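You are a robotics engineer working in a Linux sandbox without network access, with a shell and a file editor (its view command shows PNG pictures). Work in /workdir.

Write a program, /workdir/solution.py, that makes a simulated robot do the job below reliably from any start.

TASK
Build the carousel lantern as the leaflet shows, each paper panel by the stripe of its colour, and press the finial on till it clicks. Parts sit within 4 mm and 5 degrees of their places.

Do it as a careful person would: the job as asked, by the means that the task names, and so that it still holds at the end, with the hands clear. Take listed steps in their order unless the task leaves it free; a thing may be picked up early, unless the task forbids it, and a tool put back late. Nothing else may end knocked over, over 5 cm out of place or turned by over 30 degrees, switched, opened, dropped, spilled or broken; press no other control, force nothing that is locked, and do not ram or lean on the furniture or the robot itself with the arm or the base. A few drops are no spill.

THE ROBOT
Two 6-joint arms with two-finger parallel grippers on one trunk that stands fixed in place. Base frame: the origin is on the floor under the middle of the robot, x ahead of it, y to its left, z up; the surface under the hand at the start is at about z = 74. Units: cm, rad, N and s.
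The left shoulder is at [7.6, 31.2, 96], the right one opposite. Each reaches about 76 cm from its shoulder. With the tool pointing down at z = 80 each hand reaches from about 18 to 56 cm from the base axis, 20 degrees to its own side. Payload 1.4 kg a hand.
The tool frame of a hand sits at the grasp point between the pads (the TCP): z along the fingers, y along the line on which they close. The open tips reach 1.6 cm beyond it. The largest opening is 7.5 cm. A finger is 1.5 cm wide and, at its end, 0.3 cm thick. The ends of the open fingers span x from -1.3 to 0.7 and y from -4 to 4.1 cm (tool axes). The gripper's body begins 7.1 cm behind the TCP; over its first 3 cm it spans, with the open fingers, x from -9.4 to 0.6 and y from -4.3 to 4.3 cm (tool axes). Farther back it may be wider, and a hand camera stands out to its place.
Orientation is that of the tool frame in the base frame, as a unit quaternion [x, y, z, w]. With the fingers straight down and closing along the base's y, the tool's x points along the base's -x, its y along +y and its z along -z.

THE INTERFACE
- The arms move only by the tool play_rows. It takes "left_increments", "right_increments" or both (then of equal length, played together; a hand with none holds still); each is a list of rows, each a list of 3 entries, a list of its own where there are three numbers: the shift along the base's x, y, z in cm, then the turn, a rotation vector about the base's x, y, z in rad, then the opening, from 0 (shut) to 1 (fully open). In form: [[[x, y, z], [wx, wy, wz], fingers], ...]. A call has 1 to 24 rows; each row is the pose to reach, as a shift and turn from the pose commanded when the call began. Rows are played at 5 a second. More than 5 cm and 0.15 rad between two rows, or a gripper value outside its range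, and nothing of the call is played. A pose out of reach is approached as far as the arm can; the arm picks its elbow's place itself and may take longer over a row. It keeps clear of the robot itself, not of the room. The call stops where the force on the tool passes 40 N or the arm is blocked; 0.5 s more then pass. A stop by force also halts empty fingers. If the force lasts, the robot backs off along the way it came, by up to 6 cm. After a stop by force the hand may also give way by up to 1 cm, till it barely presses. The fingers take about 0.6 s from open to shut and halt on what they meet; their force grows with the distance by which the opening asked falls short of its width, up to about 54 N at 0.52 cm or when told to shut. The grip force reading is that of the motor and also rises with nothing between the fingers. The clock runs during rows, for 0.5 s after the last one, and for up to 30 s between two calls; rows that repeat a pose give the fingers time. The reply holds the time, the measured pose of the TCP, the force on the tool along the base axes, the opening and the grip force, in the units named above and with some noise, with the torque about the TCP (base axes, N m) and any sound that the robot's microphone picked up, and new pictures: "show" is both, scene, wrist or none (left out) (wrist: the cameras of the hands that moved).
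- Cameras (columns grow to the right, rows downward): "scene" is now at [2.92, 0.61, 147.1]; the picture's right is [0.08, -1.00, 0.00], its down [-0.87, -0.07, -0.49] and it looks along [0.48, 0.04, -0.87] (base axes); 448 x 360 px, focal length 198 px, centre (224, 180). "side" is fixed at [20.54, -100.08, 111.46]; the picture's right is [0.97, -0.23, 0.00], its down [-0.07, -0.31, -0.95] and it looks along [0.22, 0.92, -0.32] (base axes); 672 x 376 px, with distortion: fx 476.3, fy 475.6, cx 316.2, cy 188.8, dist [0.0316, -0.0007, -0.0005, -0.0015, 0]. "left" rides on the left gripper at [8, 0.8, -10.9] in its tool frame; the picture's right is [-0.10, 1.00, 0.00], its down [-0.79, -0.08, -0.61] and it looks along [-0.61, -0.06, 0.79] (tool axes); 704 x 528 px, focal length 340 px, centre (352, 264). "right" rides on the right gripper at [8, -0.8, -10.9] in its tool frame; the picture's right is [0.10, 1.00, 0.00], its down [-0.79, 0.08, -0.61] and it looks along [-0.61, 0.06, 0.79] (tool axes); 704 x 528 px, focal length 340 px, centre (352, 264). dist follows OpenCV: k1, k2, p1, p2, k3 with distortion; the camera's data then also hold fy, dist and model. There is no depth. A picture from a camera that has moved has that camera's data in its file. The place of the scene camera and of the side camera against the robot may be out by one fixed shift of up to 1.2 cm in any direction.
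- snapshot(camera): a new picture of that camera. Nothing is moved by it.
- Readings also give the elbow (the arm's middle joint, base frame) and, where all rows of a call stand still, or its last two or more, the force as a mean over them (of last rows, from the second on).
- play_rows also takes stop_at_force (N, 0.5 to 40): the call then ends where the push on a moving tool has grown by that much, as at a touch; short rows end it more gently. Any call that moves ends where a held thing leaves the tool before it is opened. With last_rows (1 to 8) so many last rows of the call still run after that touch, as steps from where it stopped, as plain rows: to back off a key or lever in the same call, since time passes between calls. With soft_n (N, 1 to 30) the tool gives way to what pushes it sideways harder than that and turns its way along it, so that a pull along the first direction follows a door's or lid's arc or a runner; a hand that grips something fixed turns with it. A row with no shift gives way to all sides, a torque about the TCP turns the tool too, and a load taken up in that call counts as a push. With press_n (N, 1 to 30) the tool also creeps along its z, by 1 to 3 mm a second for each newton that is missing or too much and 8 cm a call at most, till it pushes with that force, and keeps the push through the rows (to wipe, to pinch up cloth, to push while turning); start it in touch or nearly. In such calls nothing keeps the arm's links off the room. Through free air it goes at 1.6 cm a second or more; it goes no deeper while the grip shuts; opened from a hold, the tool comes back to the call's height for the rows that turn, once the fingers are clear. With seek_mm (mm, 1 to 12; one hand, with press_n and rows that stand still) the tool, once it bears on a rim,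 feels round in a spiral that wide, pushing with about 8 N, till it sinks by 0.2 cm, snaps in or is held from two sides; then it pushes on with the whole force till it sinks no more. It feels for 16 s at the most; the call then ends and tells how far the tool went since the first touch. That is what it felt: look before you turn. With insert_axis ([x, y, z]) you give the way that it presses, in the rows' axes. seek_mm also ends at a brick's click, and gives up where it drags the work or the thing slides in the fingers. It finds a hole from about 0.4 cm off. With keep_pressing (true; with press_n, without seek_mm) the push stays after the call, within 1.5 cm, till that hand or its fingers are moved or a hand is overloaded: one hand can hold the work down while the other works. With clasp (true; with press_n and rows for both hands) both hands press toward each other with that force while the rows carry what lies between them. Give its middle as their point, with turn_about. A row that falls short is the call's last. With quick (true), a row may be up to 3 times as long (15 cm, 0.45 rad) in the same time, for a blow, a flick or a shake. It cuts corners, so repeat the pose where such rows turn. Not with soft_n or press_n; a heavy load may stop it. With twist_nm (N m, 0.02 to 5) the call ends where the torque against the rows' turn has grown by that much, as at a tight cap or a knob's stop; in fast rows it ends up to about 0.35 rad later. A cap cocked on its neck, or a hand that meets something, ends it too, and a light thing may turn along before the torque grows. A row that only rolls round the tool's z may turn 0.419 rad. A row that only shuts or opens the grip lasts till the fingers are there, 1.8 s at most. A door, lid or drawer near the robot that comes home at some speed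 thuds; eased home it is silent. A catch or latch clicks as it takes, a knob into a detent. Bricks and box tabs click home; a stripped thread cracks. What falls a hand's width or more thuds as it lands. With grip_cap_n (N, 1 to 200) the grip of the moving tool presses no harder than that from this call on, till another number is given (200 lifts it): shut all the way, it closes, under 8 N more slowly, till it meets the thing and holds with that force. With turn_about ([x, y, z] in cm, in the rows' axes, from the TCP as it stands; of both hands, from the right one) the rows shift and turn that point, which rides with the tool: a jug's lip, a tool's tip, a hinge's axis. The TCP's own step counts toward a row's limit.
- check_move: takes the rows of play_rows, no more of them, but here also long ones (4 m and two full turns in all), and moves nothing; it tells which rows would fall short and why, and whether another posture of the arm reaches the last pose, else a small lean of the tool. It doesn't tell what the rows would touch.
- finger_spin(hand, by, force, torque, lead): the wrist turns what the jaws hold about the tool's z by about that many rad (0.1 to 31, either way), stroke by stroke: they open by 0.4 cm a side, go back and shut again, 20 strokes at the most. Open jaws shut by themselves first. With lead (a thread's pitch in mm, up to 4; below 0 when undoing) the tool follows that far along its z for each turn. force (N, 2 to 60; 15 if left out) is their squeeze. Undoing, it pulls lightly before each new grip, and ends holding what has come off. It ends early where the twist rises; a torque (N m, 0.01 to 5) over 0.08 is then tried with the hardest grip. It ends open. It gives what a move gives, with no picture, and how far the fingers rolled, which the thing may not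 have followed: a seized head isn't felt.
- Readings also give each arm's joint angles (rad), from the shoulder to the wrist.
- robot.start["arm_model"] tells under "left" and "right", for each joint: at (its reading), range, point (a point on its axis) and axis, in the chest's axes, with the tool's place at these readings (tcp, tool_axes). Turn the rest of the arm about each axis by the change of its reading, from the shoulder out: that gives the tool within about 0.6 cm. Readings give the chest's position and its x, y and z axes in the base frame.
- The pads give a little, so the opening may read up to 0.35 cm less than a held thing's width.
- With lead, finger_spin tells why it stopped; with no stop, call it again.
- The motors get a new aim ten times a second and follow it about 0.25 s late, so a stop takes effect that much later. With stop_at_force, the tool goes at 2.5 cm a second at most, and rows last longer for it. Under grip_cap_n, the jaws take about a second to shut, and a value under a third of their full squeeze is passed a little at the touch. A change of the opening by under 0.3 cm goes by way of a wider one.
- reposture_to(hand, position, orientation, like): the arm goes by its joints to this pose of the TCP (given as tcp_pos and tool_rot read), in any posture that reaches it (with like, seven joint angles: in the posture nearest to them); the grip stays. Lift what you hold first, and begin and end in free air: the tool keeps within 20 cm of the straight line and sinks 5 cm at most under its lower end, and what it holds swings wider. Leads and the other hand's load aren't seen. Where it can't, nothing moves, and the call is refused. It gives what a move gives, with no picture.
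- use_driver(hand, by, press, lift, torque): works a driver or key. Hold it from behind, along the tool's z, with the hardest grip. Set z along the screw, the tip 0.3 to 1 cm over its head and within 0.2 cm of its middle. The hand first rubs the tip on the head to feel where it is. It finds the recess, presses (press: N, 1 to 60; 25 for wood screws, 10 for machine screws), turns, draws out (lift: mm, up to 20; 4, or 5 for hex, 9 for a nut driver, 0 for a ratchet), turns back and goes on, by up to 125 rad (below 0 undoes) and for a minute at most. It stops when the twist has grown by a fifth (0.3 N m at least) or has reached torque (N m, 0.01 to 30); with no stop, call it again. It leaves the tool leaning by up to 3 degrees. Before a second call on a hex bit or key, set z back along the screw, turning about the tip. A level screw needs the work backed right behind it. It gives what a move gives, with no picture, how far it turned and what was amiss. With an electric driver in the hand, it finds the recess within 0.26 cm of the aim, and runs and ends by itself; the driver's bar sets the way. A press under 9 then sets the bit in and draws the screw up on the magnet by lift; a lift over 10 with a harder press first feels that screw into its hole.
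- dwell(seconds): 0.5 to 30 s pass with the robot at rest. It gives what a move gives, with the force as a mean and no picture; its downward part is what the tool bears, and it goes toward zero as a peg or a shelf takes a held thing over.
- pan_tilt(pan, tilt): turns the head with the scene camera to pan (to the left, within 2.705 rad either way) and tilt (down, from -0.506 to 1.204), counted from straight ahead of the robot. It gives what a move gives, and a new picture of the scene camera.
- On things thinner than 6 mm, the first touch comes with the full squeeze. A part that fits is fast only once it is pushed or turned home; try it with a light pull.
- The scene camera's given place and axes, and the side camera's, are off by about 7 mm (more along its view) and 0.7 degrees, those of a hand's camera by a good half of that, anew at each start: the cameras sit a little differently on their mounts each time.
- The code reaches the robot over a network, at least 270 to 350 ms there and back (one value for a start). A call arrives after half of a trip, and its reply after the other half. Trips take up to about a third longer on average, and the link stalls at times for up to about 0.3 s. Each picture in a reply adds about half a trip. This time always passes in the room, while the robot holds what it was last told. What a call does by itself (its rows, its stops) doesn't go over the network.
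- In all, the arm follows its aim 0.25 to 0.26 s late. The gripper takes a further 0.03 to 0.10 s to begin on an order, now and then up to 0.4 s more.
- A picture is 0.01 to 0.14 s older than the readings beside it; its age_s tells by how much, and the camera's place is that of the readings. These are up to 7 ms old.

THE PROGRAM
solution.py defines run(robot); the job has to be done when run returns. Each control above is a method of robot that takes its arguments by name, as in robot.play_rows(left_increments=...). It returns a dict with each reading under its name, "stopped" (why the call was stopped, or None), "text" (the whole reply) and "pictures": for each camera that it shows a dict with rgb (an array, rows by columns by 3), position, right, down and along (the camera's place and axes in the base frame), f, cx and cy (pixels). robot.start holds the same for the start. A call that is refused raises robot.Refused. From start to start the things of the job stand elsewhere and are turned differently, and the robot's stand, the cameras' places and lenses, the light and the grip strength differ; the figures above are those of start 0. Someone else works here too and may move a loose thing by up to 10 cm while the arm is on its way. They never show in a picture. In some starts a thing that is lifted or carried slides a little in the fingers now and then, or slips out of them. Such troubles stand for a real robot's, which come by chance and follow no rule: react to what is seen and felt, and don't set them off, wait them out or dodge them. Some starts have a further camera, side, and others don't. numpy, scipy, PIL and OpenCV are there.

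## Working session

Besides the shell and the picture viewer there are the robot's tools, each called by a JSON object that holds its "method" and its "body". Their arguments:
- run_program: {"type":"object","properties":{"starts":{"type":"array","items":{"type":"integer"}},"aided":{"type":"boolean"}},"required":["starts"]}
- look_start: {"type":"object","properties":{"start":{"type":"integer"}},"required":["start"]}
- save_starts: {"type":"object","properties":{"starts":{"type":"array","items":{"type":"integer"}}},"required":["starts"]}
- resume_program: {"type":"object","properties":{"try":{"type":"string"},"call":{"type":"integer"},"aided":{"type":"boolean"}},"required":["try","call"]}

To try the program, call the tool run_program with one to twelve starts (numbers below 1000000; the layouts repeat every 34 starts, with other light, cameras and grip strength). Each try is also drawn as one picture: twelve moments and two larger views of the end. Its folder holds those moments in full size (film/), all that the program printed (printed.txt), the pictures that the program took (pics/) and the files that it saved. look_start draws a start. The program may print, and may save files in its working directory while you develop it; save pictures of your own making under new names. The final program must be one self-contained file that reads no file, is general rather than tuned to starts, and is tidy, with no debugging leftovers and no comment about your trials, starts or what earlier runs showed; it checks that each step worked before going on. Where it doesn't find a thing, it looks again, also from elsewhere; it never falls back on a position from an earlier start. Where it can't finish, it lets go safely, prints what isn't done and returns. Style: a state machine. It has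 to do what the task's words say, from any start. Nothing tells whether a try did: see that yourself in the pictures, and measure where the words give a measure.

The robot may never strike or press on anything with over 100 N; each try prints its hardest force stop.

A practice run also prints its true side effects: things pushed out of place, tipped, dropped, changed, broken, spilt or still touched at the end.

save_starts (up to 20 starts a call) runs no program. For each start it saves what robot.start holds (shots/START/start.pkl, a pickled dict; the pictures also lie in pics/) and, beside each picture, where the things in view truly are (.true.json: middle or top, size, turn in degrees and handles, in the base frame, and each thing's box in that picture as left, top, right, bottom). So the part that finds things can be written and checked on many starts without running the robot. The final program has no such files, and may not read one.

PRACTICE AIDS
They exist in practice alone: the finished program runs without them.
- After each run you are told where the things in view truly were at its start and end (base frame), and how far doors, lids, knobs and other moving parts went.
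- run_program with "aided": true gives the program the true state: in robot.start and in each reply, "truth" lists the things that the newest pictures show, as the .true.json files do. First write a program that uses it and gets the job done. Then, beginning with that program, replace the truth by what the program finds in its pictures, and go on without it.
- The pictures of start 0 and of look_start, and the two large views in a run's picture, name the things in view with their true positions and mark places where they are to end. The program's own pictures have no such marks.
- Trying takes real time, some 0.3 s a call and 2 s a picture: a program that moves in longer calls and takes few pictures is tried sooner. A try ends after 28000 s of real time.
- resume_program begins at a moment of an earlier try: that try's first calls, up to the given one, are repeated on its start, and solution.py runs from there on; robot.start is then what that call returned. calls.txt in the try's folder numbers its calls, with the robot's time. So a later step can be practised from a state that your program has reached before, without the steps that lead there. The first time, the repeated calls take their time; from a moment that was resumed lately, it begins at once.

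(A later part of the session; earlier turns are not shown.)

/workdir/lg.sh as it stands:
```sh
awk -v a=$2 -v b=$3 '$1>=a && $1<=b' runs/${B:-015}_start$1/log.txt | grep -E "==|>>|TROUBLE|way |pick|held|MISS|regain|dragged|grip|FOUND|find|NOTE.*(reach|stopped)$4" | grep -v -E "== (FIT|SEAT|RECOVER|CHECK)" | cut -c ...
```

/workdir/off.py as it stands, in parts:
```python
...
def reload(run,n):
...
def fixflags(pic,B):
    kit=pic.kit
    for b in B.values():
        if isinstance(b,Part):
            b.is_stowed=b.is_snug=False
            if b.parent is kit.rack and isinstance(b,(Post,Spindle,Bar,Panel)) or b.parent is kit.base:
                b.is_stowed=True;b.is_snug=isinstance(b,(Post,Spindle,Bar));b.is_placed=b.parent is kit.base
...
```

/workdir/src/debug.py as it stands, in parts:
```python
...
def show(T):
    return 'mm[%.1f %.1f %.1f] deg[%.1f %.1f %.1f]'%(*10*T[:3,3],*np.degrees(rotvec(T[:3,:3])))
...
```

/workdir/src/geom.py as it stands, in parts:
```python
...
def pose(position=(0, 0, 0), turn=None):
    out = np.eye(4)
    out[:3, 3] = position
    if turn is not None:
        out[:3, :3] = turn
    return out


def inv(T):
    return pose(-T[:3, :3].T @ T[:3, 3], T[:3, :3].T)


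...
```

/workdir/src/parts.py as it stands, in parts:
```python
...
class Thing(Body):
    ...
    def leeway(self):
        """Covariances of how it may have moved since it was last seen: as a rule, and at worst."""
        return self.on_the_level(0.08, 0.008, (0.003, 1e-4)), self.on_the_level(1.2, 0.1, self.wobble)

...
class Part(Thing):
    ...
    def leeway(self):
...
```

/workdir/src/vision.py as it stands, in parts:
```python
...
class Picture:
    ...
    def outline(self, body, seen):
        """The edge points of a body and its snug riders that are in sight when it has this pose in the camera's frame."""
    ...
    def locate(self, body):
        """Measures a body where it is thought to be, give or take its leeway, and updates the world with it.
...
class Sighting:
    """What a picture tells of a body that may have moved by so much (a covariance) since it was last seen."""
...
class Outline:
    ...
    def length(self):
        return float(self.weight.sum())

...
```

View /tmp/o.png

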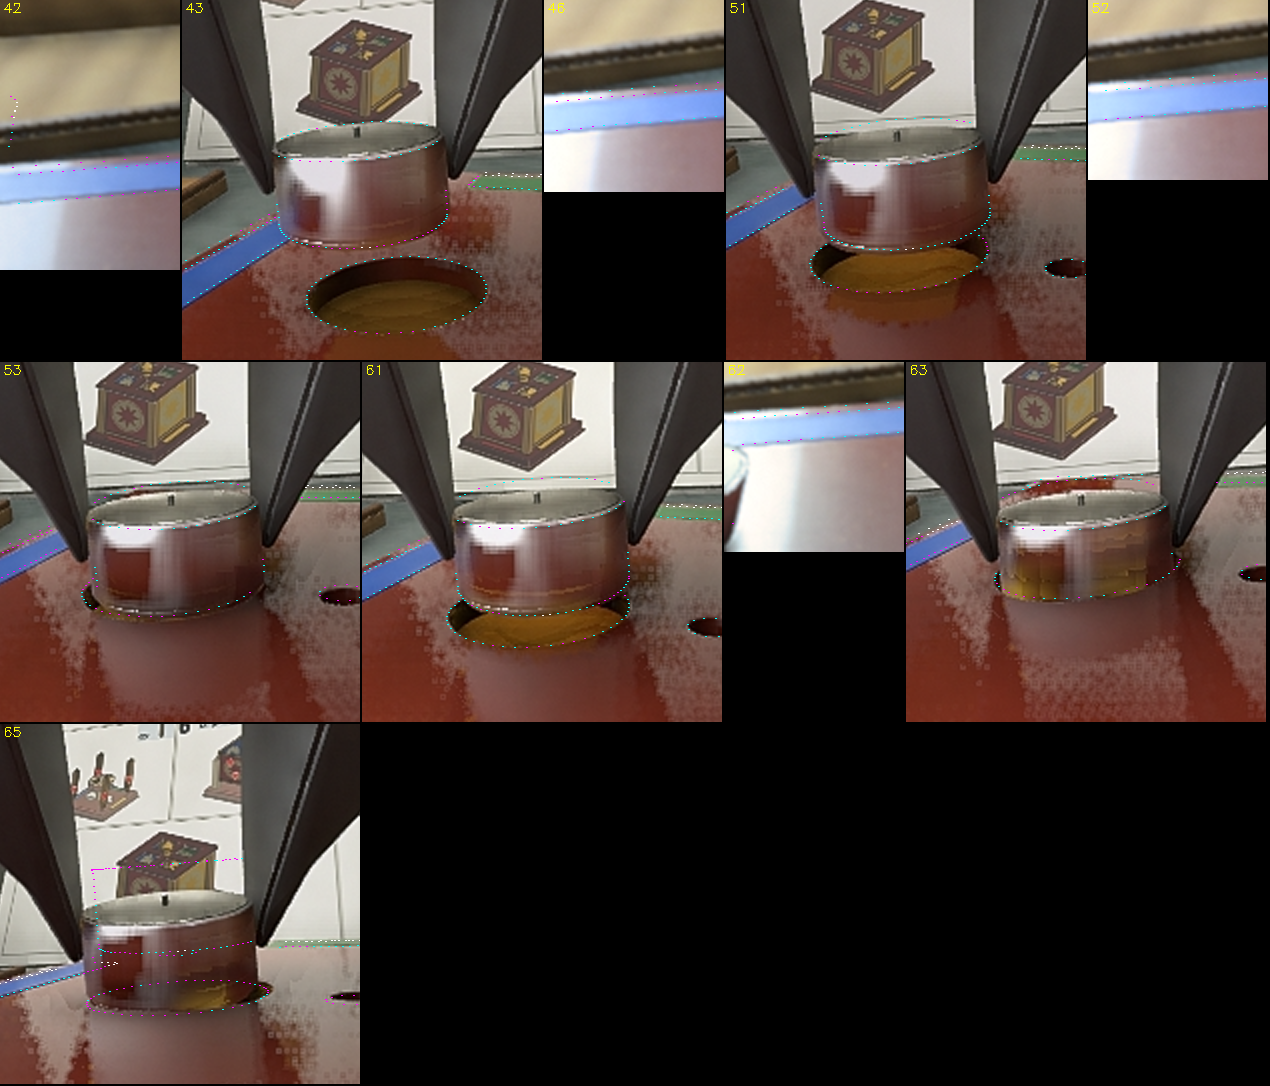

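```bash
cd /workdir && cat src/vision.py
```

```text
# ---------------------------------------------------------------- pictures

def tone_match(hsv, tone):
    """How well (0 to 1) colours fit tones, given as rows of TONE_TABLE."""
    off = np.abs((hsv[..., 0] - tone[..., 0] + 180.0) % 360.0 - 180.0)
    fit = np.minimum((tone[..., 1] - off) / 6.0,
                     np.minimum(hsv[..., 1] - tone[..., 2], hsv[..., 2] - tone[..., 4]) / 0.1)
    fit = np.minimum(fit, np.minimum(tone[..., 3] - hsv[..., 1], tone[..., 5] - hsv[..., 2]) / 0.1)
    return np.clip(fit + 0.5, 0.0, 1.0)


def open_ended(table):
    table = table.copy()
    table[:, [2, 4]] -= table[:, [2, 4]] <= 0.0
    table[:, [3, 5]] += table[:, [3, 5]] >= 1.0
    return table


TONE_LIMITS = open_ended(TONE_TABLE)
LEAST_OUTLINE, SEARCH_REACH = 45.0, 40.0      # pixels
SURPRISE = 25.0                               # the misfit beyond which a thing counts as moved
FAIR_FIT, GOOD_FIT, FINE_FIT = 0.4, 0.62, 0.72      # shares of an outline that lie on edges of the picture
NEAREST = 6.5                                 # nearer edges are not used


def sample(image, uv, border=0.0):
    uv = uv.astype(np.float32)
    return cv2.remap(image, uv[..., 0], uv[..., 1], cv2.INTER_LINEAR, borderValue=border)


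def camera_pose(data):
    axes = np.array([data["right"], data["down"], data["along"]], float).T
    return pose(data["position"], Rotation.from_matrix(axes).as_matrix())


class Picture:
    """A picture, and the finding and measuring of things in it."""

    def __init__(self, world, camera, data, grey_part):
        self.world, self.camera = world, camera
        self.focal, self.centre = data["f"], np.array([data["cx"] - 0.5, data["cy"] - 0.5])
        rgb = np.asarray(data["rgb"], np.float32) / 255.0
        self.size = np.array(rgb.shape[1::-1])
        grey = self.project(apply(inv(camera.pose()), grey_part))
        cast = np.median(sample(rgb, np.clip(grey, 1, self.size - 2)[None])[0], 0) + 0.02
        burnt = np.clip((rgb.min(2, keepdims=True) - 0.85) / 0.1, 0.0, 1.0)
        self.rgb = rgb * (burnt + (1 - burnt) * np.clip(cast[1] / cast, 0.87, 1.15) ** 0.8).astype(np.float32)
        self.hsv = cv2.cvtColor(self.rgb, cv2.COLOR_RGB2HSV)
        self.maps = {}

    def project(self, points):
        return points[..., :2] / np.maximum(points[..., 2:], 0.5) * self.focal + self.centre

    def inside(self, uv, border=4):
        return ((uv > border) & (uv < self.size - 1 - border)).all(-1)

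    def tone_map(self, tone, blur):
        key = (tone, round(blur, 1))
        if key not in self.maps:
            if (tone, 0) not in self.maps:
                self.maps[tone, 0] = tone_match(self.hsv, TONE_LIMITS[tone])
            self.maps[key] = cv2.GaussianBlur(self.maps[tone, 0], (0, 0), max(blur, 0.3))
        return self.maps[key]

    def hidden(self, points, body):
        """Which of these points the arms hide, or things other than this body and its riders."""
        eye = self.camera.pose()[:3, 3]
        others = Solids([(b.shape, b.pose()) for b in self.world.things() if not b.rides_on(body)])
        balls = np.vstack([arm.balls() for arm in self.world.arms])
        balls = balls[np.linalg.norm(balls[:, :3] - eye, axis=1) > balls[:, 3] + 2.5]
        return others.hide(points, eye, 0.04) | balls_hide(balls, points, eye, 0.15)

    def frames(self, points):
        seen = apply(inv(self.camera.pose()), points)
        return self.inside(self.project(seen), 10) & (seen[:, 2] > 6.0)

    def overlooks(self, points):
        """Which of these points are near enough, and seen steeply enough, to tell a small part there."""
        rays = self.camera.pose()[:3, 3] - points
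        length = np.linalg.norm(rays, axis=-1)
        return (length < 46.0) & (rays[..., 2] > 0.42 * length)

    # ---- the search by colour

    def colour_score(self, spots, poses, blur):
        """For many poses of a body in the camera's frame: how well its spots' colours fit (up to 1)."""
        score = np.zeros(len(poses))
        for k in range(0, len(poses), 10000):
            some = poses[k:k + 10000].astype(np.float32)
            uv = self.project(spots[:, :3].astype(np.float32) @ some[:, :3, :3].transpose(0, 2, 1) + some[:, None, :3, 3])
            for tone in np.unique(spots[:, 3]).astype(int):
                alike = spots[:, 3] == tone
                score[k:k + 10000] += sample(self.tone_map(tone, blur), uv[:, alike], 0.1) @ spots[alike, 4]
        return score / np.maximum(spots[:, 4], 0.0).sum()

    def likeliest(self, body, poses, step, is_possible, count=4):
        """The few possible poses, some steps apart, at which the colours fit best and the body would be in sight."""
        seen, spots = inv(self.camera.pose()) @ poses, spots_of(body)
        own = spots[spots[:, 4] > 0, :3]
        middles = seen[:, :3, :3] @ own.mean(0) + seen[:, :3, 3]
        framed = self.inside(self.project(middles)) & (middles[:, 2] > 6.0)
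        if not framed.any():
            return []
        poses, middles, found = poses[framed], middles[framed], []
        score = self.colour_score(spots, seen[framed], min(0.3 * step * self.focal / np.median(middles[:, 2]), 5.0))
        for _ in range(60):
            k = score.argmax()
            if len(found) == count or score[k] < 0.25:
                break
            is_fit = is_possible(poses[k]) and self.hidden(apply(poses[k], own), body).mean() < 0.7
            found += [(float(score[k]), poses[k])] * bool(is_fit)
            score[np.linalg.norm(middles - middles[k], axis=1) < 2.0 * is_fit + 1.1 * step] = 0.0
        return found

    def colour_fit(self, spots, seen, doubt):
        """The best fit by colour near a pose in the camera's frame, and its score."""
        root = np.linalg.cholesky(doubt)
        g = np.eye(3)[:2] @ seen[:3, :3] * self.focal / max(seen[2, 3], 5.0)
        rows = np.vstack([np.hstack([np.tile(v, (len(spots), 1)), np.cross(spots[:, :3], v)]) for v in g]) @ root
        spread = rows.T @ rows / len(rows)
        width = max(math.sqrt(np.trace(spread)) / 2, 1.0)
        tries = RANDOM.normal(size=(1500, 6)) * 1.3
        while True:
            twists = tries @ root.T
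            poses = np.tile(np.eye(4), (len(tries), 1, 1))
            poses[:, :3, :3] = Rotation.from_rotvec(twists[:, 3:]).as_matrix()
            poses[:, :3, 3] = twists[:, :3] + np.cross(twists[:, 3:], twists[:, :3]) / 2
            poses = seen @ poses
            score = self.colour_score(spots, poses, min(width / 2, 6.0) if width > 1.0 else 0.5)
            order = np.argsort(0.004 * np.square(tries).sum(1) - score)
            if width <= 1.0:
                return poses[order[0]], float(score[order[0]])
            width /= 1.4
            jitter = np.linalg.cholesky(np.linalg.inv(4 * np.eye(6) + 3 * spread / width ** 2))
            tries = np.repeat(tries[order[:25]], 24, 0) + RANDOM.normal(size=(600, 6)) @ jitter.T

    # ---- the measuring by edges

    def outline(self, body, seen):
        """The edge points of a body and its snug riders that are in sight when it has this pose in the camera's frame."""
        eye, family, edges = inv(seen)[:3, 3], body.family(), []
        for k, (member, T) in enumerate(family):
            if member is body or member.is_snug:
                own = member.shape.edges(apply(inv(T), eye))
                edges.append(np.hstack([apply(T, own[:, :3]), own[:, 3:6] @ T[:3, :3].T, own[:, 6:9] @ T[:3, :3].T,
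                                        own[:, 9:] + [0, 300 * k]]))
        edges = np.vstack(edges)
        edges = edges[~Solids([(member.shape, T) for member, T in family]).hide(edges[:, :3], eye, -0.015)]
        points, whole = apply(seen, edges[:, :3]), np.linalg.norm(edges[:, 3:6], axis=1).sum()
        edges = edges[self.inside(self.project(points)) & (np.linalg.norm(points, axis=1) > NEAREST) & (points[:, 2] > 3.0)]
        edges = edges[~self.hidden(apply(self.camera.pose() @ seen, edges[:, :3]), body)]
        return Outline(self, edges, seen, np.linalg.norm(edges[:, 3:6], axis=1).sum() / max(whole, 1e-6))

    def fit(self, body, prior, doubt):
        """The body's pose in the camera's frame by its edges, with the outline there; None if it is out of sight."""
        seen, search = prior, doubt
        outline = self.outline(body, seen)
        if outline.length() < LEAST_OUTLINE:
            return None
        if outline.spread(search) > SEARCH_REACH / 3:
            spots = spots_of(body)
            spots = spots[~self.hidden(apply(self.camera.pose() @ prior, spots[:, :3]), body)]
            if np.maximum(spots[:, 4], 0.0).sum() > 3.0:
                seen = self.colour_fit(spots, seen, doubt)[0]
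                search = np.linalg.inv(np.linalg.inv(doubt) + outline.stiffness() / 3.0 ** 2)
                outline = self.outline(body, seen)
        for _ in range(2):
            if outline.length() >= LEAST_OUTLINE and outline.spread(search) > 1.0:
                seen = seen @ screw(outline.best_shift(search, SEARCH_REACH))
                search = np.linalg.inv(np.linalg.inv(search) + outline.stiffness() / 1.0 ** 2)
                outline = self.outline(body, seen)
        if outline.length() < LEAST_OUTLINE:
            return None
        firmness = np.linalg.inv(doubt)
        for width in (1.6, 1.2, 0.9, 0.7):
            information, pull, _ = outline.match(width)
            seen = seen @ screw(np.linalg.solve(information + firmness, pull + firmness @ unscrew(inv(seen) @ prior)))
            outline = Outline(self, outline.edges, seen, outline.share)
        return seen, outline

    def locate(self, body):
        """Measures a body where it is thought to be, give or take its leeway, and updates the world with it.

        Gives True if it is there, False if it is not, and None where too little of it is in sight.
        """
        near, far = body.leeway()
        sighting = Sighting(self, body, near)
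        if sighting.seen is None:
            return None
        if sighting.is_telling and (sighting.found < GOOD_FIT or sighting.has_moved):
            wider = Sighting(self, body, near + far)
            better = 1.1 if wider.far < 4.5 else 2.0
            if wider.is_telling and wider.found > FINE_FIT and wider.matched > better * sighting.matched:
                sighting = wider
        self.last = (sighting.found, sighting.surprise, sighting.matched / max(sighting.found, 0.01), sighting.share, sighting.far)  #D
        if not sighting.is_telling and (sighting.has_moved or sighting.found < GOOD_FIT):
            return None
        if sighting.found < (GOOD_FIT if sighting.has_moved else FAIR_FIT):
            return False
        sighting.take_in(sighting.has_moved)
        return True


def spots_of(body):
    """The coloured spots of a body and its riders."""
    return np.vstack([np.hstack([apply(T, member.shape.spots[:, :3]), member.shape.spots[:, 3:]])
                      for member, T in body.family()])


class Sighting:
    """What a picture tells of a body that may have moved by so much (a covariance) since it was last seen."""

    def __init__(self, picture, body, leeway):
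        self.picture, self.body, self.leeway = picture, body, leeway
        self.seen, self.found, self.far, self.is_telling = None, 0.0, 0.0, False
        prior = inv(picture.camera.pose()) @ body.pose()
        doubt = body.world.doubt(picture.camera, body)
        fit = picture.fit(body, prior, doubt + leeway)
        if fit is not None:
            self.seen, outline = fit
            self.outline = outline
            self.information, self.pull, self.found = outline.match(0.7)
            told = self.information @ unscrew(inv(prior) @ self.seen) + self.pull
            step = np.linalg.solve(self.information + np.linalg.inv(doubt + leeway), told)
            surprise = told @ (step - np.linalg.solve(self.information + np.linalg.inv(doubt), told))
            self.has_moved, self.matched = surprise > SURPRISE, self.found * outline.length()
            self.far = math.sqrt(step @ np.linalg.solve(doubt + leeway, step))      # in standard deviations
            self.is_telling = outline.length() > LEAST_OUTLINE * (1.5 if outline.share > 0.3 else 11.0)
            self.surprise, self.share = surprise, outline.share  #D

    def colour(self):
        """How well the colours fit where the outline was found."""
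        spots = spots_of(self.body)
        points = apply(self.picture.camera.pose() @ self.seen, spots[:, :3])
        spots = spots[self.picture.frames(points) & ~self.picture.hidden(points, self.body)]
        return float(self.picture.colour_score(spots, self.seen[None], 0.5)[0]) if (spots[:, 4] > 0).any() else 0.0

    def take_in(self, has_moved):
        world, slots = self.body.world, self.body.slots
        if has_moved:
            world.covariance[slots, slots] += self.leeway
        world.measure(self.picture.camera, self.body, self.seen, self.information, self.pull)


class Outline:
    """Edge points as a picture shows them, and how they would move with the body."""

    def __init__(self, picture, edges, seen, share):
        self.picture, self.edges, self.share = picture, edges, share      # share: how much of the body is in sight
        R, points = seen[:3, :3], apply(seen, edges[:, :3])
        self.uv = picture.project(points)
        along = (picture.project(points + 0.01 * edges[:, 3:6] @ R.T) - self.uv) * 100.0
        self.step = np.linalg.norm(along, axis=1) + 1e-9
        self.along = along / self.step[:, None]
        self.normal = self.along[:, ::-1] * [-1.0, 1.0]
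        inward = picture.project(points + 0.01 * edges[:, 6:9] @ R.T) - self.uv
        self.normal *= np.where((inward * self.normal).sum(1) < 0.0, -1.0, 1.0)[:, None]
        tilt = -(self.normal * points[:, :2]).sum(1) / points[:, 2]
        g = np.column_stack([self.normal, tilt]) @ R * (picture.focal / points[:, 2:])
        self.rows = np.hstack([g, np.cross(edges[:, :3], g)])
        self.flaw = np.square(0.012 * picture.focal / points[:, 2])      # the shape's own error, in square pixels
        self.number = np.unique(edges[:, 10], return_inverse=True)[1]
        self.weight = np.minimum(self.step, 5.0) / np.maximum(self.crowd(), 1.0) ** 3

    def crowd(self):
        """More than 1 for points that lie too near to another edge to be told from it."""
        crowd = np.ones(len(self.uv))
        if len(self.uv):
            i, j = cKDTree(self.uv).query_pairs(5.0, output_type="ndarray").T
            close = ((self.number[i] != self.number[j]) & (np.abs((self.along[i] * self.along[j]).sum(1)) > 0.9)
                     & (np.abs(((self.uv[i] - self.uv[j]) * self.normal[i]).sum(1)) < 2.2))
            crowd[i[close]] = crowd[j[close]] = 2.0
        return crowd

    def length(self):
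        return float(self.weight.sum())

    def stands_out(self):
        """The share of the outline that has its tone on the inner side alone."""
        tones = TONE_LIMITS[self.edges[:, 9].astype(int)]
        inner, outer = (tone_match(sample(self.picture.hsv, np.rint(self.uv + by * self.normal)[None])[0], tones)
                        for by in (2.5, -3.0))
        return float(self.weight @ (inner * (1 - outer))) / self.length()

    def stiffness(self):
        return (self.rows.T * self.weight) @ self.rows / self.length()

    def spread(self, doubt):
        return math.sqrt(np.percentile(((self.rows @ doubt) * self.rows).sum(1), 90))

    def profiles(self, reach, step, some=slice(None)):
        """Across each edge point: offsets, the contrast there, and how much it looks like this edge."""
        pad = int(round(2.0 / step))
        count = int(math.ceil(reach / step))
        offsets = np.arange(-count - pad, count + pad + 1) * step
        uv = self.uv[some, None] + offsets[:, None] * self.normal[some, None]
        colours = sum(sample(self.picture.rgb, uv + shift * self.along[some, None]) for shift in (-1.2, 0, 1.2)) / 3
        rise = colours[:, pad + 1:len(offsets) - pad + 1] - colours[:, pad - 1:-pad - 1]
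        contrast = np.linalg.norm(rise, axis=2) / (2 * step) * self.picture.inside(uv[:, pad:-pad], 1)
        tone = tone_match(cv2.cvtColor(colours[:, 2 * pad:], cv2.COLOR_RGB2HSV),
                          TONE_LIMITS[self.edges[some, 9].astype(int), None])
        peak = contrast >= cv2.dilate(contrast, np.ones((1, 3), np.uint8))
        self.blind = (colours.min((1, 2)) > 0.85) | (colours.max((1, 2)) < 0.07)
        return offsets[pad:-pad], contrast, peak * contrast / (contrast + 0.03) * (0.3 + 0.7 * tone)

    def best_shift(self, doubt, reach):
        """The twist within this doubt that lays the outline best on the picture's edges."""
        some = np.unique(np.searchsorted(np.cumsum(self.weight), (np.arange(220) + 0.5) * self.length() / 220))
        root = np.linalg.cholesky(doubt)
        rows = self.rows[some] @ root
        width = min(self.spread(doubt), reach / 3)
        offsets, _, likeness = self.profiles(3.5 * width + 2.0, 1.0, some)
        likeness = np.square(likeness).astype(np.float32)
        spread = rows.T @ rows / len(rows)
        tries = np.vstack([np.zeros(6), RANDOM.normal(size=(2500, 6)) * 1.2])
        width = max(width / 2.5, 0.8)
        while True:
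            span = int(2 * width) + 1
            padded = np.pad(likeness, ((0, 0), (span, span)))
            table = np.max([padded[:, k:k + len(offsets)] * math.exp(-0.5 * ((k - span) / width) ** 2)
                            for k in range(2 * span + 1)], 0)
            at = np.clip(np.rint(tries @ rows.T - offsets[0]).astype(int), 0, len(offsets) - 1)
            score = table[np.arange(len(rows)), at].mean(1) - 0.004 * np.square(tries).sum(1)
            best = tries[np.argsort(-score)[:30]]
            if width <= 0.6:
                return root @ best[0]
            width /= 1.35
            jitter = np.linalg.cholesky(np.linalg.inv(4 * np.eye(6) + 2 * spread / width ** 2))
            tries = np.vstack([best, np.repeat(best, 25, 0) + RANDOM.normal(size=(750, 6)) @ jitter.T])

    def match(self, width):
        """What the nearest edges in the picture tell of the pose, and the share of points that have one."""
        offsets, contrast, likeness = self.profiles(2.5 * width + 0.5, 0.5)
        at = (likeness * np.exp(-0.5 * (offsets / (1.5 * width)) ** 2))[:, 1:-1].argmax(1) + 1
        k = np.arange(len(at))
        a, b, c = contrast[k, at - 1], contrast[k, at], contrast[k, at + 1]
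        self.miss = offsets[at] + np.clip(0.25 * (a - c) / np.minimum(a - 2 * b + c, -1e-6), -0.3, 0.3)
        self.sure = np.clip((likeness[k, at] - 0.1) / 0.3, 0.0, 1.0)
        weight = self.weight * self.sure / (1 + (self.miss / (0.6 * width)) ** 2) ** 2 / (4.0 * (0.35 ** 2 + self.flaw))
        rows = np.column_stack([self.rows, self.miss])
        shared = np.zeros((self.number.max() + 1, 7))
        np.add.at(shared, self.number, rows * weight[:, None])
        common = 0.25 ** 2 + np.bincount(self.number, self.flaw) / np.bincount(self.number)
        total = (rows.T * weight) @ rows - (shared.T / (np.bincount(self.number, weight) + 1 / common)) @ shared
        hits = self.sure * (np.abs(self.miss) < 0.9)
        found = float(self.weight @ hits / (self.weight @ (1 - 0.7 * self.blind * (1 - hits))))
        return total[:6, :6], total[:6, 6], found
```

```bash
cd /workdir && cat src/world.py; for s in 6 9 11 13 15 16 17 19 20 21 22 24; do grep -H " see " runs/015_start$s/log.txt | awk '{for(i=1;i<=NF;i++) if($i=="chi" && $(i+1)>400) print}' | cut -c15-140 | head -8; done
```

```text
# ---------------------------------------------------------------- the estimate of where everything is

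STATE_SIZE = 200


class Body:
    """A thing with an uncertain pose, which rides with its parent."""

    def __init__(self, world, name, shape=None):
        self.world, self.name, self.shape = world, name, shape
        self.parent, self.local = None, None
        self.is_snug = False      # it sits so firmly in its parent that the two are measured as one
        self.slots = world.reserve(self, 6)

    def pose(self):
        return self.local if self.parent is None else self.parent.pose() @ self.local

    def jacobian(self):
        J = np.zeros((6, STATE_SIZE)) if self.parent is None else self.parent.jacobian()
        J[:, self.slots] += adjoint(self.pose())
        return J

    def correct(self, step):
        if self.local is not None:
            self.local = self.local @ screw(step[self.slots])

    def is_known(self):
        return self.local is not None and (not isinstance(self.parent, Body) or self.parent.is_known())

    def rides_on(self, node):
        return self is node or self.parent is node or (isinstance(self.parent, Body) and self.parent.rides_on(node))

    def family(self):
        """The body and all that rides on it, each with its pose in the body's frame."""
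        riders = [n for n in self.world.nodes if isinstance(n, Body) and n.parent is self and n.local is not None]
        return [(self, HERE)] + [(b, rider.local @ T) for rider in riders for b, T in rider.family()]

    def spread(self, sigma, about=None):
        """The covariance, in the body's axes, of shifts and turns along the axes of a pose, or its own."""
        A = np.eye(6) if about is None else adjoint(inv(self.pose()) @ about)
        return (A * np.square(sigma)) @ A.T


class World:
    """One Kalman filter over the errors of both arms, their cameras and all things."""

    def __init__(self):
        self.covariance = np.zeros((STATE_SIZE, STATE_SIZE))
        self.nodes, self.arms, self.used = [], [], 0

    def reserve(self, node, size):
        self.nodes.append(node)
        self.used += size
        return slice(self.used - size, self.used)

    def things(self):
        return [n for n in self.nodes if isinstance(n, Body) and n.shape is not None and n.is_known()]

    def put(self, body, local, sigma, parent=None, about=None):
        body.parent, body.local, body.is_snug = parent, local, False
        self.covariance[body.slots, :] = 0.0
        self.covariance[:, body.slots] = 0.0
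        self.loosen(body, sigma, about)

    def loosen(self, body, sigma, about=None):
        self.covariance[body.slots, body.slots] += body.spread(sigma, about)

    def attach(self, body, parent):
        """From now on the body rides with this parent; where it is stays as known."""
        F = np.eye(STATE_SIZE)
        F[body.slots] = self.sensitivity(parent, body)
        body.local = body.pose() if parent is None else inv(parent.pose()) @ body.pose()
        body.parent, body.is_snug = parent, False
        self.covariance = F @ self.covariance @ F.T

    @staticmethod
    def sensitivity(seen_from, body):
        J = body.jacobian() if seen_from is None else body.jacobian() - seen_from.jacobian()
        return adjoint(inv(body.pose())) @ J

    def doubt(self, seen_from, body):
        """The covariance of a body's pose against another node, in the body's axes."""
        H = self.sensitivity(seen_from, body)
        return H @ self.covariance @ H.T + np.diag([1e-6] * 3 + [1e-9] * 3)

    def measure(self, seen_from, body, seen, information, pull):
        """Takes in that the body was seen near the pose `seen`, with this information about it."""
        total = np.zeros(STATE_SIZE)
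        for _ in range(3):
            H = self.sensitivity(seen_from, body)
            here = body.pose() if seen_from is None else inv(seen_from.pose()) @ body.pose()
            PH = self.covariance @ H.T
            gain = PH @ np.linalg.inv(np.eye(6) + information @ H @ PH)
            step = gain @ (pull + information @ (unscrew(inv(here) @ seen) + H @ total)) - total
            for node in self.nodes:
                node.correct(step)
            total += step
        self.covariance -= gain @ information @ PH.T
        self.covariance = (self.covariance + self.covariance.T) / 2


class Solids:
    """The boxes and drums of some bodies, ready for tests of distance and of sight."""

    def __init__(self, placed):
        rows = [np.zeros((0, 16))]
        for shape, T in placed:
            back = inv(T)
            turn = np.tile(back[:3, :3].ravel(), (len(shape.solids), 1))
            rows.append(np.hstack([turn, back[:3, 3] - shape.solids[:, :3], shape.solids[:, 3:]]))
        rows = np.vstack(rows)
        self.turn, self.offset = rows[:, :9].reshape(-1, 3, 3), rows[:, 9:12, None]
        self.half, self.is_round = rows[:, 12:15, None], rows[:, 15] > 0

    def gap(self, balls):
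        """The least room between these solids and some balls (x, y, z, radius)."""
        if len(self.half) == 0 or len(balls) == 0:
            return 99.0
        p = np.abs(self.turn @ balls[:, :3].T + self.offset)
        p[self.is_round, 0] = np.hypot(p[self.is_round, 0], p[self.is_round, 1])
        p[self.is_round, 1] = 0.0
        p -= self.half
        outside = np.sqrt(np.square(np.maximum(p, 0.0)).sum(1))
        return float((outside + np.minimum(p.max(1), 0.0) - balls[:, 3]).min())

    def hide(self, points, eye, grow):
        p = self.turn @ points.T + self.offset
        d = self.turn @ (eye - points).T + 1e-9
        half = np.maximum(self.half + grow, 1e-3)
        near, far = (-half * np.sign(d) - p) / d, (half * np.sign(d) - p) / d
        p, d = p[self.is_round, :2], d[self.is_round, :2]
        a, b = (d * d).sum(1), (p * d).sum(1)
        root = b * b - a * ((p * p).sum(1) - half[self.is_round, 0] ** 2)
        root = np.sign(root) * np.sqrt(np.abs(root))
        near[self.is_round, 0], far[self.is_round, 0] = (-b - root) / a, (root - b) / a
        near, far = near.max(1), far.min(1)
        return ((near < far) & (far > 0.0) & (near < 1.0)).any(0)


def balls_hide(balls, points, eye, grow):
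    rays = points - eye
    length = np.linalg.norm(rays, axis=1)
    centres = balls[:, :3] - eye
    along = np.clip(centres @ (rays / length[:, None]).T, 0.0, None)
    reach = np.minimum(along, length)
    apart = np.square(centres).sum(1)[:, None] - 2 * along * reach + reach * reach
    return (apart < np.square(balls[:, 3:] + grow)).any(0)
6/log.txt: 668     see post 3 0.74 chi 444 len 415 sh 0.63 far 1.5 mm[0.1 4.5 -0.5] deg[2.2 -0.1 -0.1]
9/log.txt: 867     see rack 0.92 chi 470 len 920 sh 0.29 far 0.8 mm[-1.3 -6.3 -0.3] deg[-0.0 0.0 -0.8]
9/log.txt:1048     see yellow panel 0.69 chi 469 len 816 sh 0.70 far 2.9 mm[0.9 -0.5 -0.3] deg[0.3 1.1 0.1]
11/log.txt: 105     see carousel 0.88 chi 472 len 314 sh 0.94 far 1.5 mm[7.1 8.5 -3.1] deg[0.3 -0.0 2.1]
11/log.txt: 258     see tea light 2 0.73 chi 3370 len 162 sh 0.47 far 2.6 mm[-5.6 4.6 -3.4] deg[17.0 6.2 -2.0]
11/log.txt: 653     see spindle 0.75 chi 580 len 303 sh 0.45 far 1.6 mm[1.8 -2.6 -0.5] deg[-0.8 -7.9 -0.2]
11/log.txt:1630     see base 0.90 chi 1001 len 1457 sh 0.69 far 1.1 mm[-3.3 -5.9 1.1] deg[-0.1 -0.1 2.9]
13/log.txt:  67     see tray 0.95 chi 745 len 810 sh 0.33 far 1.2 mm[-0.3 9.5 0.3] deg[-0.0 -0.0 -0.1]
13/log.txt: 282     see tea light 1 0.89 chi 3288 len 253 sh 0.75 far 3.5 mm[6.3 -5.7 5.3] deg[5.4 12.0 -0.5]
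13/log.txt: 338     see tea light 1 0.92 chi 5446 len 185 sh 0.70 far 2.7 mm[-0.1 3.7 9.5] deg[0.6 1.6 0.9]
13/log.txt: 367     see tea light 1 0.87 chi 1003 len 196 sh 0.70 far 3.3 mm[-0.5 0.4 -2.8] deg[-1.3 -3.5 0.2]
13/log.txt: 378     see tea light 1 0.74 chi 10463 len 276 sh 0.73 far 3.6 mm[0.2 -0.9 -10.1] deg[-3.6 6.5 0.3]
13/log.txt: 426     see tea light 1 0.77 chi 60833 len 288 sh 0.74 far 3.3 mm[0.0 -2.0 14.6] deg[-0.2 -8.6 -0.4]
13/log.txt: 437     see tea light 1 0.75 chi 1058 len 284 sh 0.74 far 2.3 mm[0.7 -0.3 -2.1] deg[1.1 1.2 0.1]
13/log.txt: 454     see tea light 1 0.64 chi 1576 len 277 sh 0.73 far 3.4 mm[-1.0 0.6 -3.1] deg[-1.1 -1.7 0.1]
21/log.txt: 323     see rack 0.82 chi 1015 len 2250 sh 0.36 far 2.2 mm[-13.7 -8.8 -0.6] deg[-0.1 -0.0 6.3]
21/log.txt:1076     see top frame 0.92 chi 2775 len 2167 sh 0.66 far 2.5 mm[-0.7 -3.8 11.1] deg[-13.1 0.3 -0.7]
22/log.txt: 437     see rack 0.76 chi 1278 len 3340 sh 0.42 far 2.0 mm[13.6 8.5 -0.7] deg[0.0 0.0 -5.6]
22/log.txt:1469     see rack 0.79 chi 1228 len 1525 sh 0.52 far 1.9 mm[-3.6 -17.7 -0.5] deg[0.1 0.1 1.4]
24/log.txt: 616     see rack 0.82 chi 1793 len 3719 sh 0.53 far 2.2 mm[16.9 9.4 -0.5] deg[-0.1 -0.0 -6.6]
24/log.txt:1217     see base 0.76 chi 761 len 1845 sh 0.34 far 0.7 mm[-2.1 2.9 0.2] deg[-0.0 -0.0 1.6]
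24/log.txt:1223     see base 0.79 chi 449 len 1893 sh 0.36 far 4.4 mm[1.3 -0.7 0.3] deg[-0.1 0.0 -1.7]
24/log.txt:1371     see red panel 0.84 chi 3592 len 838 sh 0.90 far 6.3 mm[-2.6 -35.1 3.7] deg[-2.8 -1.4 -2.3]
24/log.txt:1431     see red panel 0.96 chi 873 len 1053 sh 0.82 far 2.7 mm[-1.1 8.4 -0.0] deg[5.2 1.8 3.5]
24/log.txt:1992     see top frame 0.85 chi 511 len 2279 sh 0.73 far 2.3 mm[0.1 -0.1 0.3] deg[-0.8 -0.5 0.1]
```

```bash
cd /workdir && export OMP_NUM_THREADS=1 OPENBLAS_NUM_THREADS=1 && awk '$1>=248 && $1<=282' runs/015_start11/log.txt | grep -E "PIC|tea light 2|vague|way|held" | cut -c1-120 | head -30; cat > t45.py <<'E'
exec(open('off.py').read())
log=lambda *a:None
def both(run,n,name,first=('base',)):
    pic,B=reload(run,n);fixflags(pic,B);b=B[name]
    for f in first: pic.locate(B[f])
    near,far=b.leeway()
    for lw in (near,near+far):
        s=Sighting(pic,b,lw)
        if s.seen is not None: print(run,n,name,'found %.2f len %.0f matched %.0f chi %.0f far %.1f'%(s.found,s.outline.length(),s.matched,s.surprise,s.far),show(inv(b.pose())@pic.camera.pose()@s.seen))
if __name__=='__main__':
    for a in sys.argv[2:]: both(*[f(x) for f,x in zip((str,int),a.split(':'))],sys.argv[1])
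E
python t45.py "tea light 1" 015_13:53 015_13:63 015_13:45 015_13:57
```

```text
 249   PIC 50 right call 108
 249     see tea light 2 0.73 chi 1 len 130 sh 0.69 far 0.7 mm[-0.2 0.6 -0.5] deg[0.1 0.0 -0.5]
 249   PIC 51 left call 109
 249     see tea light 2 0.71 chi 24 len 276 sh 0.74 far 1.5 mm[-0.0 0.0 0.1] deg[0.3 -0.2 1.3]
 249   vague 0.15
 252   PIC 52 right call 111
 252     see tea light 2 0.84 chi 2 len 125 sh 0.66 far 0.6 mm[-0.1 -0.0 -0.1] deg[0.1 -0.0 -0.3]
 252   PIC 53 left call 112
 252     see tea light 2 0.77 chi 15 len 285 sh 0.72 far 1.2 mm[-0.0 -0.0 0.0] deg[0.1 -0.1 0.3]
 252   vague 0.14
 256   PIC 54 right call 114
 256     see tea light 2 0.92 chi 0 len 57 sh 0.30 far 0.5 mm[0.5 0.4 0.3] deg[0.0 -0.0 0.2]
 256   PIC 55 left call 115
 256     see tea light 2 0.67 chi 2 len 185 sh 0.50 far 0.6 mm[0.0 0.0 -0.0] deg[0.1 -0.0 -0.1]
 256 >> FIT plain tea light 2 mm[0.2 -0.5 -2.7] deg[1.1 -0.2 -0.1] [0.1 0.3]
 256 == SEAT tea light 2 cpu 76.94
 258   PIC 56 right call 117
 258     see tea light 2 0.82 chi 0 len 56 sh 0.33 far 0.5 mm[0.3 0.7 0.2] deg[0.0 0.0 0.3]
 258   PIC 57 left call 118
 258     see tea light 2 0.73 chi 3370 len 162 sh 0.47 far 2.6 mm[-5.6 4.6 -3.4] deg[17.0 6.2 -2.0]
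 258 >> SEAT tea light 2 mm[-5.3 4.0 0.4] deg[17.0 6.4 -1.9] 0.66 0.04 [ 6.1 -4.7  1.1]
 258 TROUBLE Trouble('the tea light 2 sticks on its way down')
 258 == RECOVER tea light 2 cpu 77.35
 262 == BRING tea light 2 cpu 77.36
 262 way 1.11 1.11 1 slack 0.05
 265   PIC 58 left call 121
 265     see tea light 2 0.64 chi 2 len 287 sh 0.81 far 2.1 mm[0.7 -4.8 -1.3] deg[1.5 0.2 0.4]
 281   PIC 59 right call 123
 281     MISS tea light 2 0.35 chi 3 len 157 sh 0.71 far 0.7 
 281     regain tea light 2 0.88 123.86 0.34 19
015_13 53 tea light 1 found 0.76 len 177 matched 134 chi 168 far 2.0 mm[-1.3 1.1 -0.8] deg[1.3 3.1 0.1]
015_13 53 tea light 1 found 0.69 len 188 matched 130 chi 2357 far 4.1 mm[14.4 -5.8 3.1] deg[6.6 11.5 -0.4]
015_13 63 tea light 1 found 0.65 len 166 matched 108 chi 162 far 2.0 mm[-1.6 0.5 -1.1] deg[1.4 4.1 0.1]
015_13 63 tea light 1 found 0.88 len 221 matched 194 chi 2981 far 2.8 mm[7.8 -2.2 5.3] deg[5.6 12.1 0.2]
015_13 45 tea light 1 found 0.68 len 270 matched 183 chi 29 far 1.7 mm[-0.2 -0.0 0.5] deg[-1.2 -2.9 -0.5]
015_13 45 tea light 1 found 0.74 len 270 matched 198 chi 55 far 1.1 mm[-3.6 1.2 1.3] deg[-1.4 -0.8 -1.7]
015_13 57 tea light 1 found 0.71 len 271 matched 191 chi 87 far 1.0 mm[-1.3 0.5 -0.6] deg[0.6 1.6 -0.2]
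015_13 57 tea light 1 found 0.75 len 161 matched 121 chi 1330 far 2.0 mm[-3.4 1.9 5.2] deg[7.3 14.0 0.2]
```

```bash
cd /workdir && export OMP_NUM_THREADS=1 OPENBLAS_NUM_THREADS=1 && awk '$1>=372 && $1<=392' runs/015_start11/log.txt | grep -E "PIC|tea light 2|vague|way|held" | cut -c1-140 ; grep -h -E ">> (CHECK|SEAT) tea" runs/015_start*/log.txt | cut -c1-120
```

```text
 372   PIC 78 left call 166
 372   PIC 79 right call 167
 372     see tea light 2 0.90 chi 1 len 177 sh 0.46 far 0.4 mm[0.0 -0.0 0.1] deg[-0.0 -0.0 0.1]
 375   PIC 80 left call 169
 375   PIC 81 right call 170
 375     see tea light 2 0.93 chi 1 len 173 sh 0.44 far 0.5 mm[0.0 -0.0 0.0] deg[-0.0 -0.0 -0.1]
 375 >> SEAT tea light 2 mm[0.8 0.3 3.8] deg[0.2 -0.2 0.4] 0.08 0.38 [-2.7 -1.6  5.5]
 375 == RELEASE tea light 2 cpu 120.23
 381 == CHECK tea light 2 cpu 120.25
 381   PIC 82 right call 174
 381     see tea light 2 0.98 chi 109 len 183 sh 0.71 far 1.0 mm[2.7 -3.4 -0.3] deg[-6.4 -8.4 -2.6]
 381   PIC 83 left call 175
 386   PIC 84 right call 178
 386     see tea light 2 0.97 chi 1 len 148 sh 0.70 far 0.4 mm[-0.1 0.2 -0.2] deg[0.1 -0.0 -0.4]
 391   PIC 85 right call 180
 391     see tea light 2 0.85 chi 2 len 192 sh 0.92 far 1.1 mm[-0.3 0.4 -0.5] deg[-0.2 0.1 -0.2]
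 391 >> CHECK tea light 2 [True, None, True, True] mm[2.7 -2.1 3.5] deg[-6.0 -8.6 -0.0]
 391 TROUBLE Trouble('the tea light 2 does not sit right')
 391 == RECOVER tea light 2 cpu 122.68
 391 == CHOOSE tea light 2 cpu 122.69
 391 pick tea light 2 1.52 right
 391 == TAKE tea light 2 cpu 127.04
 181 >> SEAT tea light 1 mm[-1.2 1.1 2.6] deg[0.4 -0.5 0.1] 0.16 0.26 [0.  0.5 6.6]
 186 >> CHECK tea light 1 [True, None] mm[-0.6 1.8 -0.4] deg[1.3 1.1 0.0]
 258 >> SEAT tea light 2 mm[-5.3 4.0 0.4] deg[17.0 6.4 -1.9] 0.66 0.04 [ 6.1 -4.7  1.1]
 375 >> SEAT tea light 2 mm[0.8 0.3 3.8] deg[0.2 -0.2 0.4] 0.08 0.38 [-2.7 -1.6  5.5]
 391 >> CHECK tea light 2 [True, None, True, True] mm[2.7 -2.1 3.5] deg[-6.0 -8.6 -0.0]
 473 >> SEAT tea light 2 mm[-0.2 1.1 3.1] deg[0.1 0.1 -0.2] 0.11 0.31 [3.6 1.4 6.4]
 525 >> CHECK tea light 2 [True, None, True, True] mm[3.3 0.2 3.6] deg[0.7 -10.2 0.0]
 583 >> SEAT tea light 2 mm[-0.8 -0.5 0.9] deg[0.1 0.2 0.1] 0.10 0.09 [6.8 4.6 0.2]
 588 >> CHECK tea light 2 [True, None] mm[-0.9 0.4 -1.4] deg[0.4 1.2 -0.0]
 180 >> SEAT tea light 2 mm[0.7 0.8 0.7] deg[-0.0 -0.4 0.1] 0.11 0.07 [-5.4  4.1  2.5]
 186 >> CHECK tea light 2 [True, True] mm[0.7 0.7 0.4] deg[0.7 0.4 0.0]
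 162 >> SEAT tea light 2 mm[1.5 0.7 0.1] deg[-0.2 -0.3 0.3] 0.17 0.01 [7. 3. 1.]
 168 >> CHECK tea light 2 [True, True] mm[1.4 0.4 0.1] deg[-0.5 -0.5 -0.0]
 226 >> SEAT tea light 1 mm[0.5 0.1 1.2] deg[-0.9 -0.0 0.1] 0.05 0.12 [ 7.5 -3.8  1.2]
 231 >> CHECK tea light 1 [True, True] mm[0.8 -0.1 0.3] deg[-0.3 -0.6 -0.0]
 172 >> SEAT tea light 2 mm[0.3 1.2 1.7] deg[0.5 -0.2 -0.3] 0.12 0.17 [ 0.9 -0.1  8.5]
 179 >> CHECK tea light 2 [True, True] mm[0.4 0.7 -0.1] deg[-0.0 -0.1 0.0]
 250 >> SEAT tea light 1 mm[1.3 -0.1 0.9] deg[1.8 -0.9 0.2] 0.14 0.09 [-0.2 -0.2  4.9]
 256 >> CHECK tea light 1 [True, True] mm[0.5 -0.9 0.4] deg[0.7 -0.0 -0.0]
 175 >> SEAT tea light 2 mm[-0.2 0.0 1.0] deg[-0.1 -0.0 0.1] 0.02 0.10 [ 2.9  2.8 -0.1]
 181 >> CHECK tea light 2 [True, True] mm[0.1 -0.1 0.5] deg[0.4 0.3 -0.0]
 256 >> SEAT tea light 1 mm[1.0 -0.5 2.2] deg[-0.5 0.2 0.2] 0.11 0.22 [4.  1.3 7.5]
 261 >> CHECK tea light 1 [True, None] mm[0.8 0.3 0.9] deg[-0.3 -0.9 0.0]
 497 >> SEAT tea light 1 mm[0.5 0.2 0.9] deg[-0.0 -0.2 -0.0] 0.05 0.09 [4.  2.1 0.4]
 503 >> CHECK tea light 1 [True, True] mm[-0.1 -0.3 0.4] deg[0.8 -0.1 0.0]
 598 >> SEAT tea light 2 mm[0.3 -1.5 0.9] deg[-1.2 -0.4 0.3] 0.15 0.09 [-5.5  7.2  2.7]
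 604 >> CHECK tea light 2 [True, True] mm[0.5 -1.4 0.3] deg[-1.4 -0.4 0.0]
 193 >> SEAT tea light 2 mm[-0.2 1.1 0.3] deg[0.3 -0.4 -0.0] 0.12 0.03 [ 5.4 -2.1  0.9]
 198 >> CHECK tea light 2 [True, True] mm[-0.3 1.1 0.3] deg[0.3 -0.4 0.0]
 312 >> SEAT tea light 1 mm[-1.1 0.3 0.7] deg[0.3 0.6 -0.1] 0.12 0.07 [ 5.3 -0.9 -0.6]
 318 >> CHECK tea light 1 [True, True] mm[-1.1 -0.1 0.1] deg[-0.4 0.2 0.0]
 201 >> SEAT tea light 2 mm[0.1 -0.8 0.7] deg[-0.3 -0.2 -0.0] 0.08 0.07 [ 5.8 -5.4  0.2]
 207 >> CHECK tea light 2 [True, True] mm[0.1 -1.6 0.1] deg[-0.7 0.0 0.0]
 422 >> SEAT tea light 1 mm[0.2 -0.1 0.8] deg[0.2 -0.8 0.6] 0.02 0.08 [-5.4  4.4  2.8]
 428 >> CHECK tea light 1 [True, True] mm[1.3 -0.8 0.4] deg[0.3 -1.1 -0.0]
 456 >> SEAT tea light 1 mm[0.8 0.8 1.0] deg[0.1 -0.4 0.0] 0.11 0.10 [ 7.8 -5.7 -0.4]
 462 >> CHECK tea light 1 [True, True] mm[1.1 0.6 0.4] deg[0.6 -0.2 -0.0]
 596 >> SEAT tea light 2 mm[1.4 -2.1 0.5] deg[-0.5 -0.5 0.2] 0.25 0.05 [  8.2 -10.3  -0.3]
 603 >> CHECK tea light 2 [True, True] mm[0.5 -1.6 0.4] deg[-0.2 -0.9 -0.0]
 189 >> SEAT tea light 1 mm[0.5 0.6 2.3] deg[0.1 0.1 -0.1] 0.08 0.23 [ 3.9 -2.1  7.6]
 195 >> CHECK tea light 1 [True, True] mm[0.9 0.7 0.3] deg[-0.7 -0.6 0.0]
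 258 >> SEAT tea light 2 mm[0.9 0.2 2.3] deg[-0.1 -0.3 0.1] 0.09 0.23 [-1.3 -0.6  3.9]
 264 >> CHECK tea light 2 [True, True] mm[1.4 0.1 0.3] deg[0.5 -0.4 -0.0]
 216 >> SEAT tea light 2 mm[0.0 1.7 0.1] deg[1.1 0.0 -0.1] 0.17 0.01 [ 6.4 -7.2  0.9]
 222 >> CHECK tea light 2 [True, True] mm[-0.0 1.5 0.2] deg[1.2 0.4 0.0]
 306 >> SEAT tea light 1 mm[0.8 -0.7 0.5] deg[-0.3 -0.2 -0.7] 0.11 0.05 [-0.1  1.5  2.2]
 313 >> CHECK tea light 1 [True, True] mm[0.6 -0.6 0.2] deg[-0.3 0.5 0.0]
```

```bash
cd /workdir && ./lg.sh 24 1880 2460 | cut -c1-150 | awk 'NR<75'; grep -E "FOUND finial|see finial|MISS finial" runs/015_start24/log.txt | awk '$1<2300' | cut -c1-120 | (head -5; echo ...; tail -5)
```

```text
1886 >> CHECK yellow panel [True, True] mm[0.4 -0.4 0.2] deg[0.0 -0.2 0.0]
1886 == CHOOSE yellow panel cpu 434.05
1886 pick top frame 1.13 right
1886 == TAKE top frame cpu 434.15
1901 grip top frame 1.67 60.00
1904 held mm[-1.0 -0.1 -0.3] deg[0.2 -0.8 -0.1]
1904 == BRING top frame cpu 435.20
1904 way 0.12 0.12 1 slack 0.00
1914 NOTE call 911 play_rows ['stopped in row 13 (right hand): the held thing left the tool; the commanded pose is now the measured one'] stopped in r
1914 TROUBLE Trouble('the right arm was stopped on its way')
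1914 TROUBLE Trouble('the top frame has slipped out of the fingers')
1917 == CHOOSE top frame cpu 435.93
1917 == FIND top frame cpu 435.93
1917 find top frame [ 52.4 -32.1  94.7]
1932     FOUND top frame 0.99 -0.37 True mm[470.5 -437.4 757.1] deg[-1.8 -0.9 -45.0]
1932 find top frame [ 47.1 -43.7  76.1]
1938 == CHOOSE top frame cpu 439.96
1938 pick top frame 0.29 right
1938 == TAKE top frame cpu 440.11
1956 grip top frame 1.73 59.40
1960 held mm[-2.8 0.1 4.3] deg[1.2 2.6 -0.7]
1960 == BRING top frame cpu 440.78
1960 way 1.32 1.32 1 slack 0.00
1992     MISS base 0.56 chi 47 len 1258 sh 0.54 far 2.8 
2007 NOTE call 943 play_rows ["left hand out of reach, approached as far as the arm can: row 17 (row 17: the arm can't take that pose from this postur
2008 TROUBLE Trouble('the left arm was stopped on its way')
2011 == BRING top frame cpu 471.07
2011 way 1.24 1.24 1 slack 0.00
2059 >> FIT plain top frame mm[3.5 1.4 -11.4] deg[-0.0 1.1 0.5] [0.4 0.3]
2098 >> FIT stir top frame mm[4.7 3.9 -12.2] deg[-0.1 0.3 1.0] [0.8 0.1]
2134 >> FIT plain top frame mm[2.8 3.1 -11.3] deg[-0.2 1.0 0.6] [0.5 0.3]
2173     MISS base 0.33 chi 8 len 1245 sh 0.51 far 1.3 
2173 >> FIT stir top frame mm[4.6 1.6 -12.3] deg[-0.2 0.3 0.4] [0.5 0.1]
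2210 >> FIT plain top frame mm[1.3 0.1 -11.5] deg[-0.2 0.0 0.4] [0.2 0.2]
2213 >> SEAT top frame mm[0.7 -0.7 1.6] deg[-0.1 -0.2 0.5] 0.19 0.20 [8.  2.8 5.2]
2213 == RELEASE top frame cpu 490.17
2220 >> CHECK top frame [True, True] mm[0.1 -0.4 1.2] deg[-0.0 -0.1 0.3]
2220 == CHOOSE top frame cpu 490.63
2220 == FIND finial cpu 490.63
2220 find finial [ 51.1 -15.2  78.2]
2254 find finial [ 38.6 -38.2  76.5]
2262 find finial [ 59.  -15.   78.5]
2272 find finial [ 53.  -21.   78.5]
2286     MISS base 0.19 chi 2 len 289 sh 0.49 far 1.7 
2286 find finial [ 47.  -12.   78.5]
2300 find finial [ 59.  -21.   75.7]
2310 find finial [ 44.  -18.   78.5]
2324 find finial [53.  -9.  78.5]
2336 find finial [ 47.  -12.   78.5]
2349 find finial [ 53.  -15.   78.5]
2360 find finial [ 44.  -21.   78.5]
2372     MISS base 0.36 chi 2 len 352 sh 0.83 far 0.7 
2372 find finial [ 41.  -12.   78.5]
2381 find finial [ 53.  -15.   78.5]
2395 find finial [ 74.  -15.   75.7]
2408 find finial [ 47.  -12.   78.5]
2425 TROUBLE Trouble('the finial is not found')
2425 == CHOOSE finial cpu 589.85
2425 == FIND finial cpu 589.85
2425 find finial [ 51.1 -15.2  78.2]
2443 find finial [ 38.6 -38.2  76.5]
2450 find finial [ 56.  -21.   78.5]
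 279     FOUND finial 0.56 -0.03 False mm[382.6 -385.0 752.2] deg[142.3 23.9 -88.7]
 293     FOUND finial 0.73 -0.15 False mm[385.5 -385.1 751.0] deg[1.1 -24.2 -5.2]
 300     FOUND finial 0.55 0.07 False mm[374.8 -383.7 763.6] deg[-30.8 115.4 32.2]
 314     FOUND finial 0.94 -0.29 False mm[376.1 -383.9 750.0] deg[-1.6 0.1 0.3]
 320     see finial 0.83 chi 3 len 188 sh 0.89 far 1.3 mm[0.1 -2.0 -2.1] deg[0.9 -0.2 -1.6]
...
```

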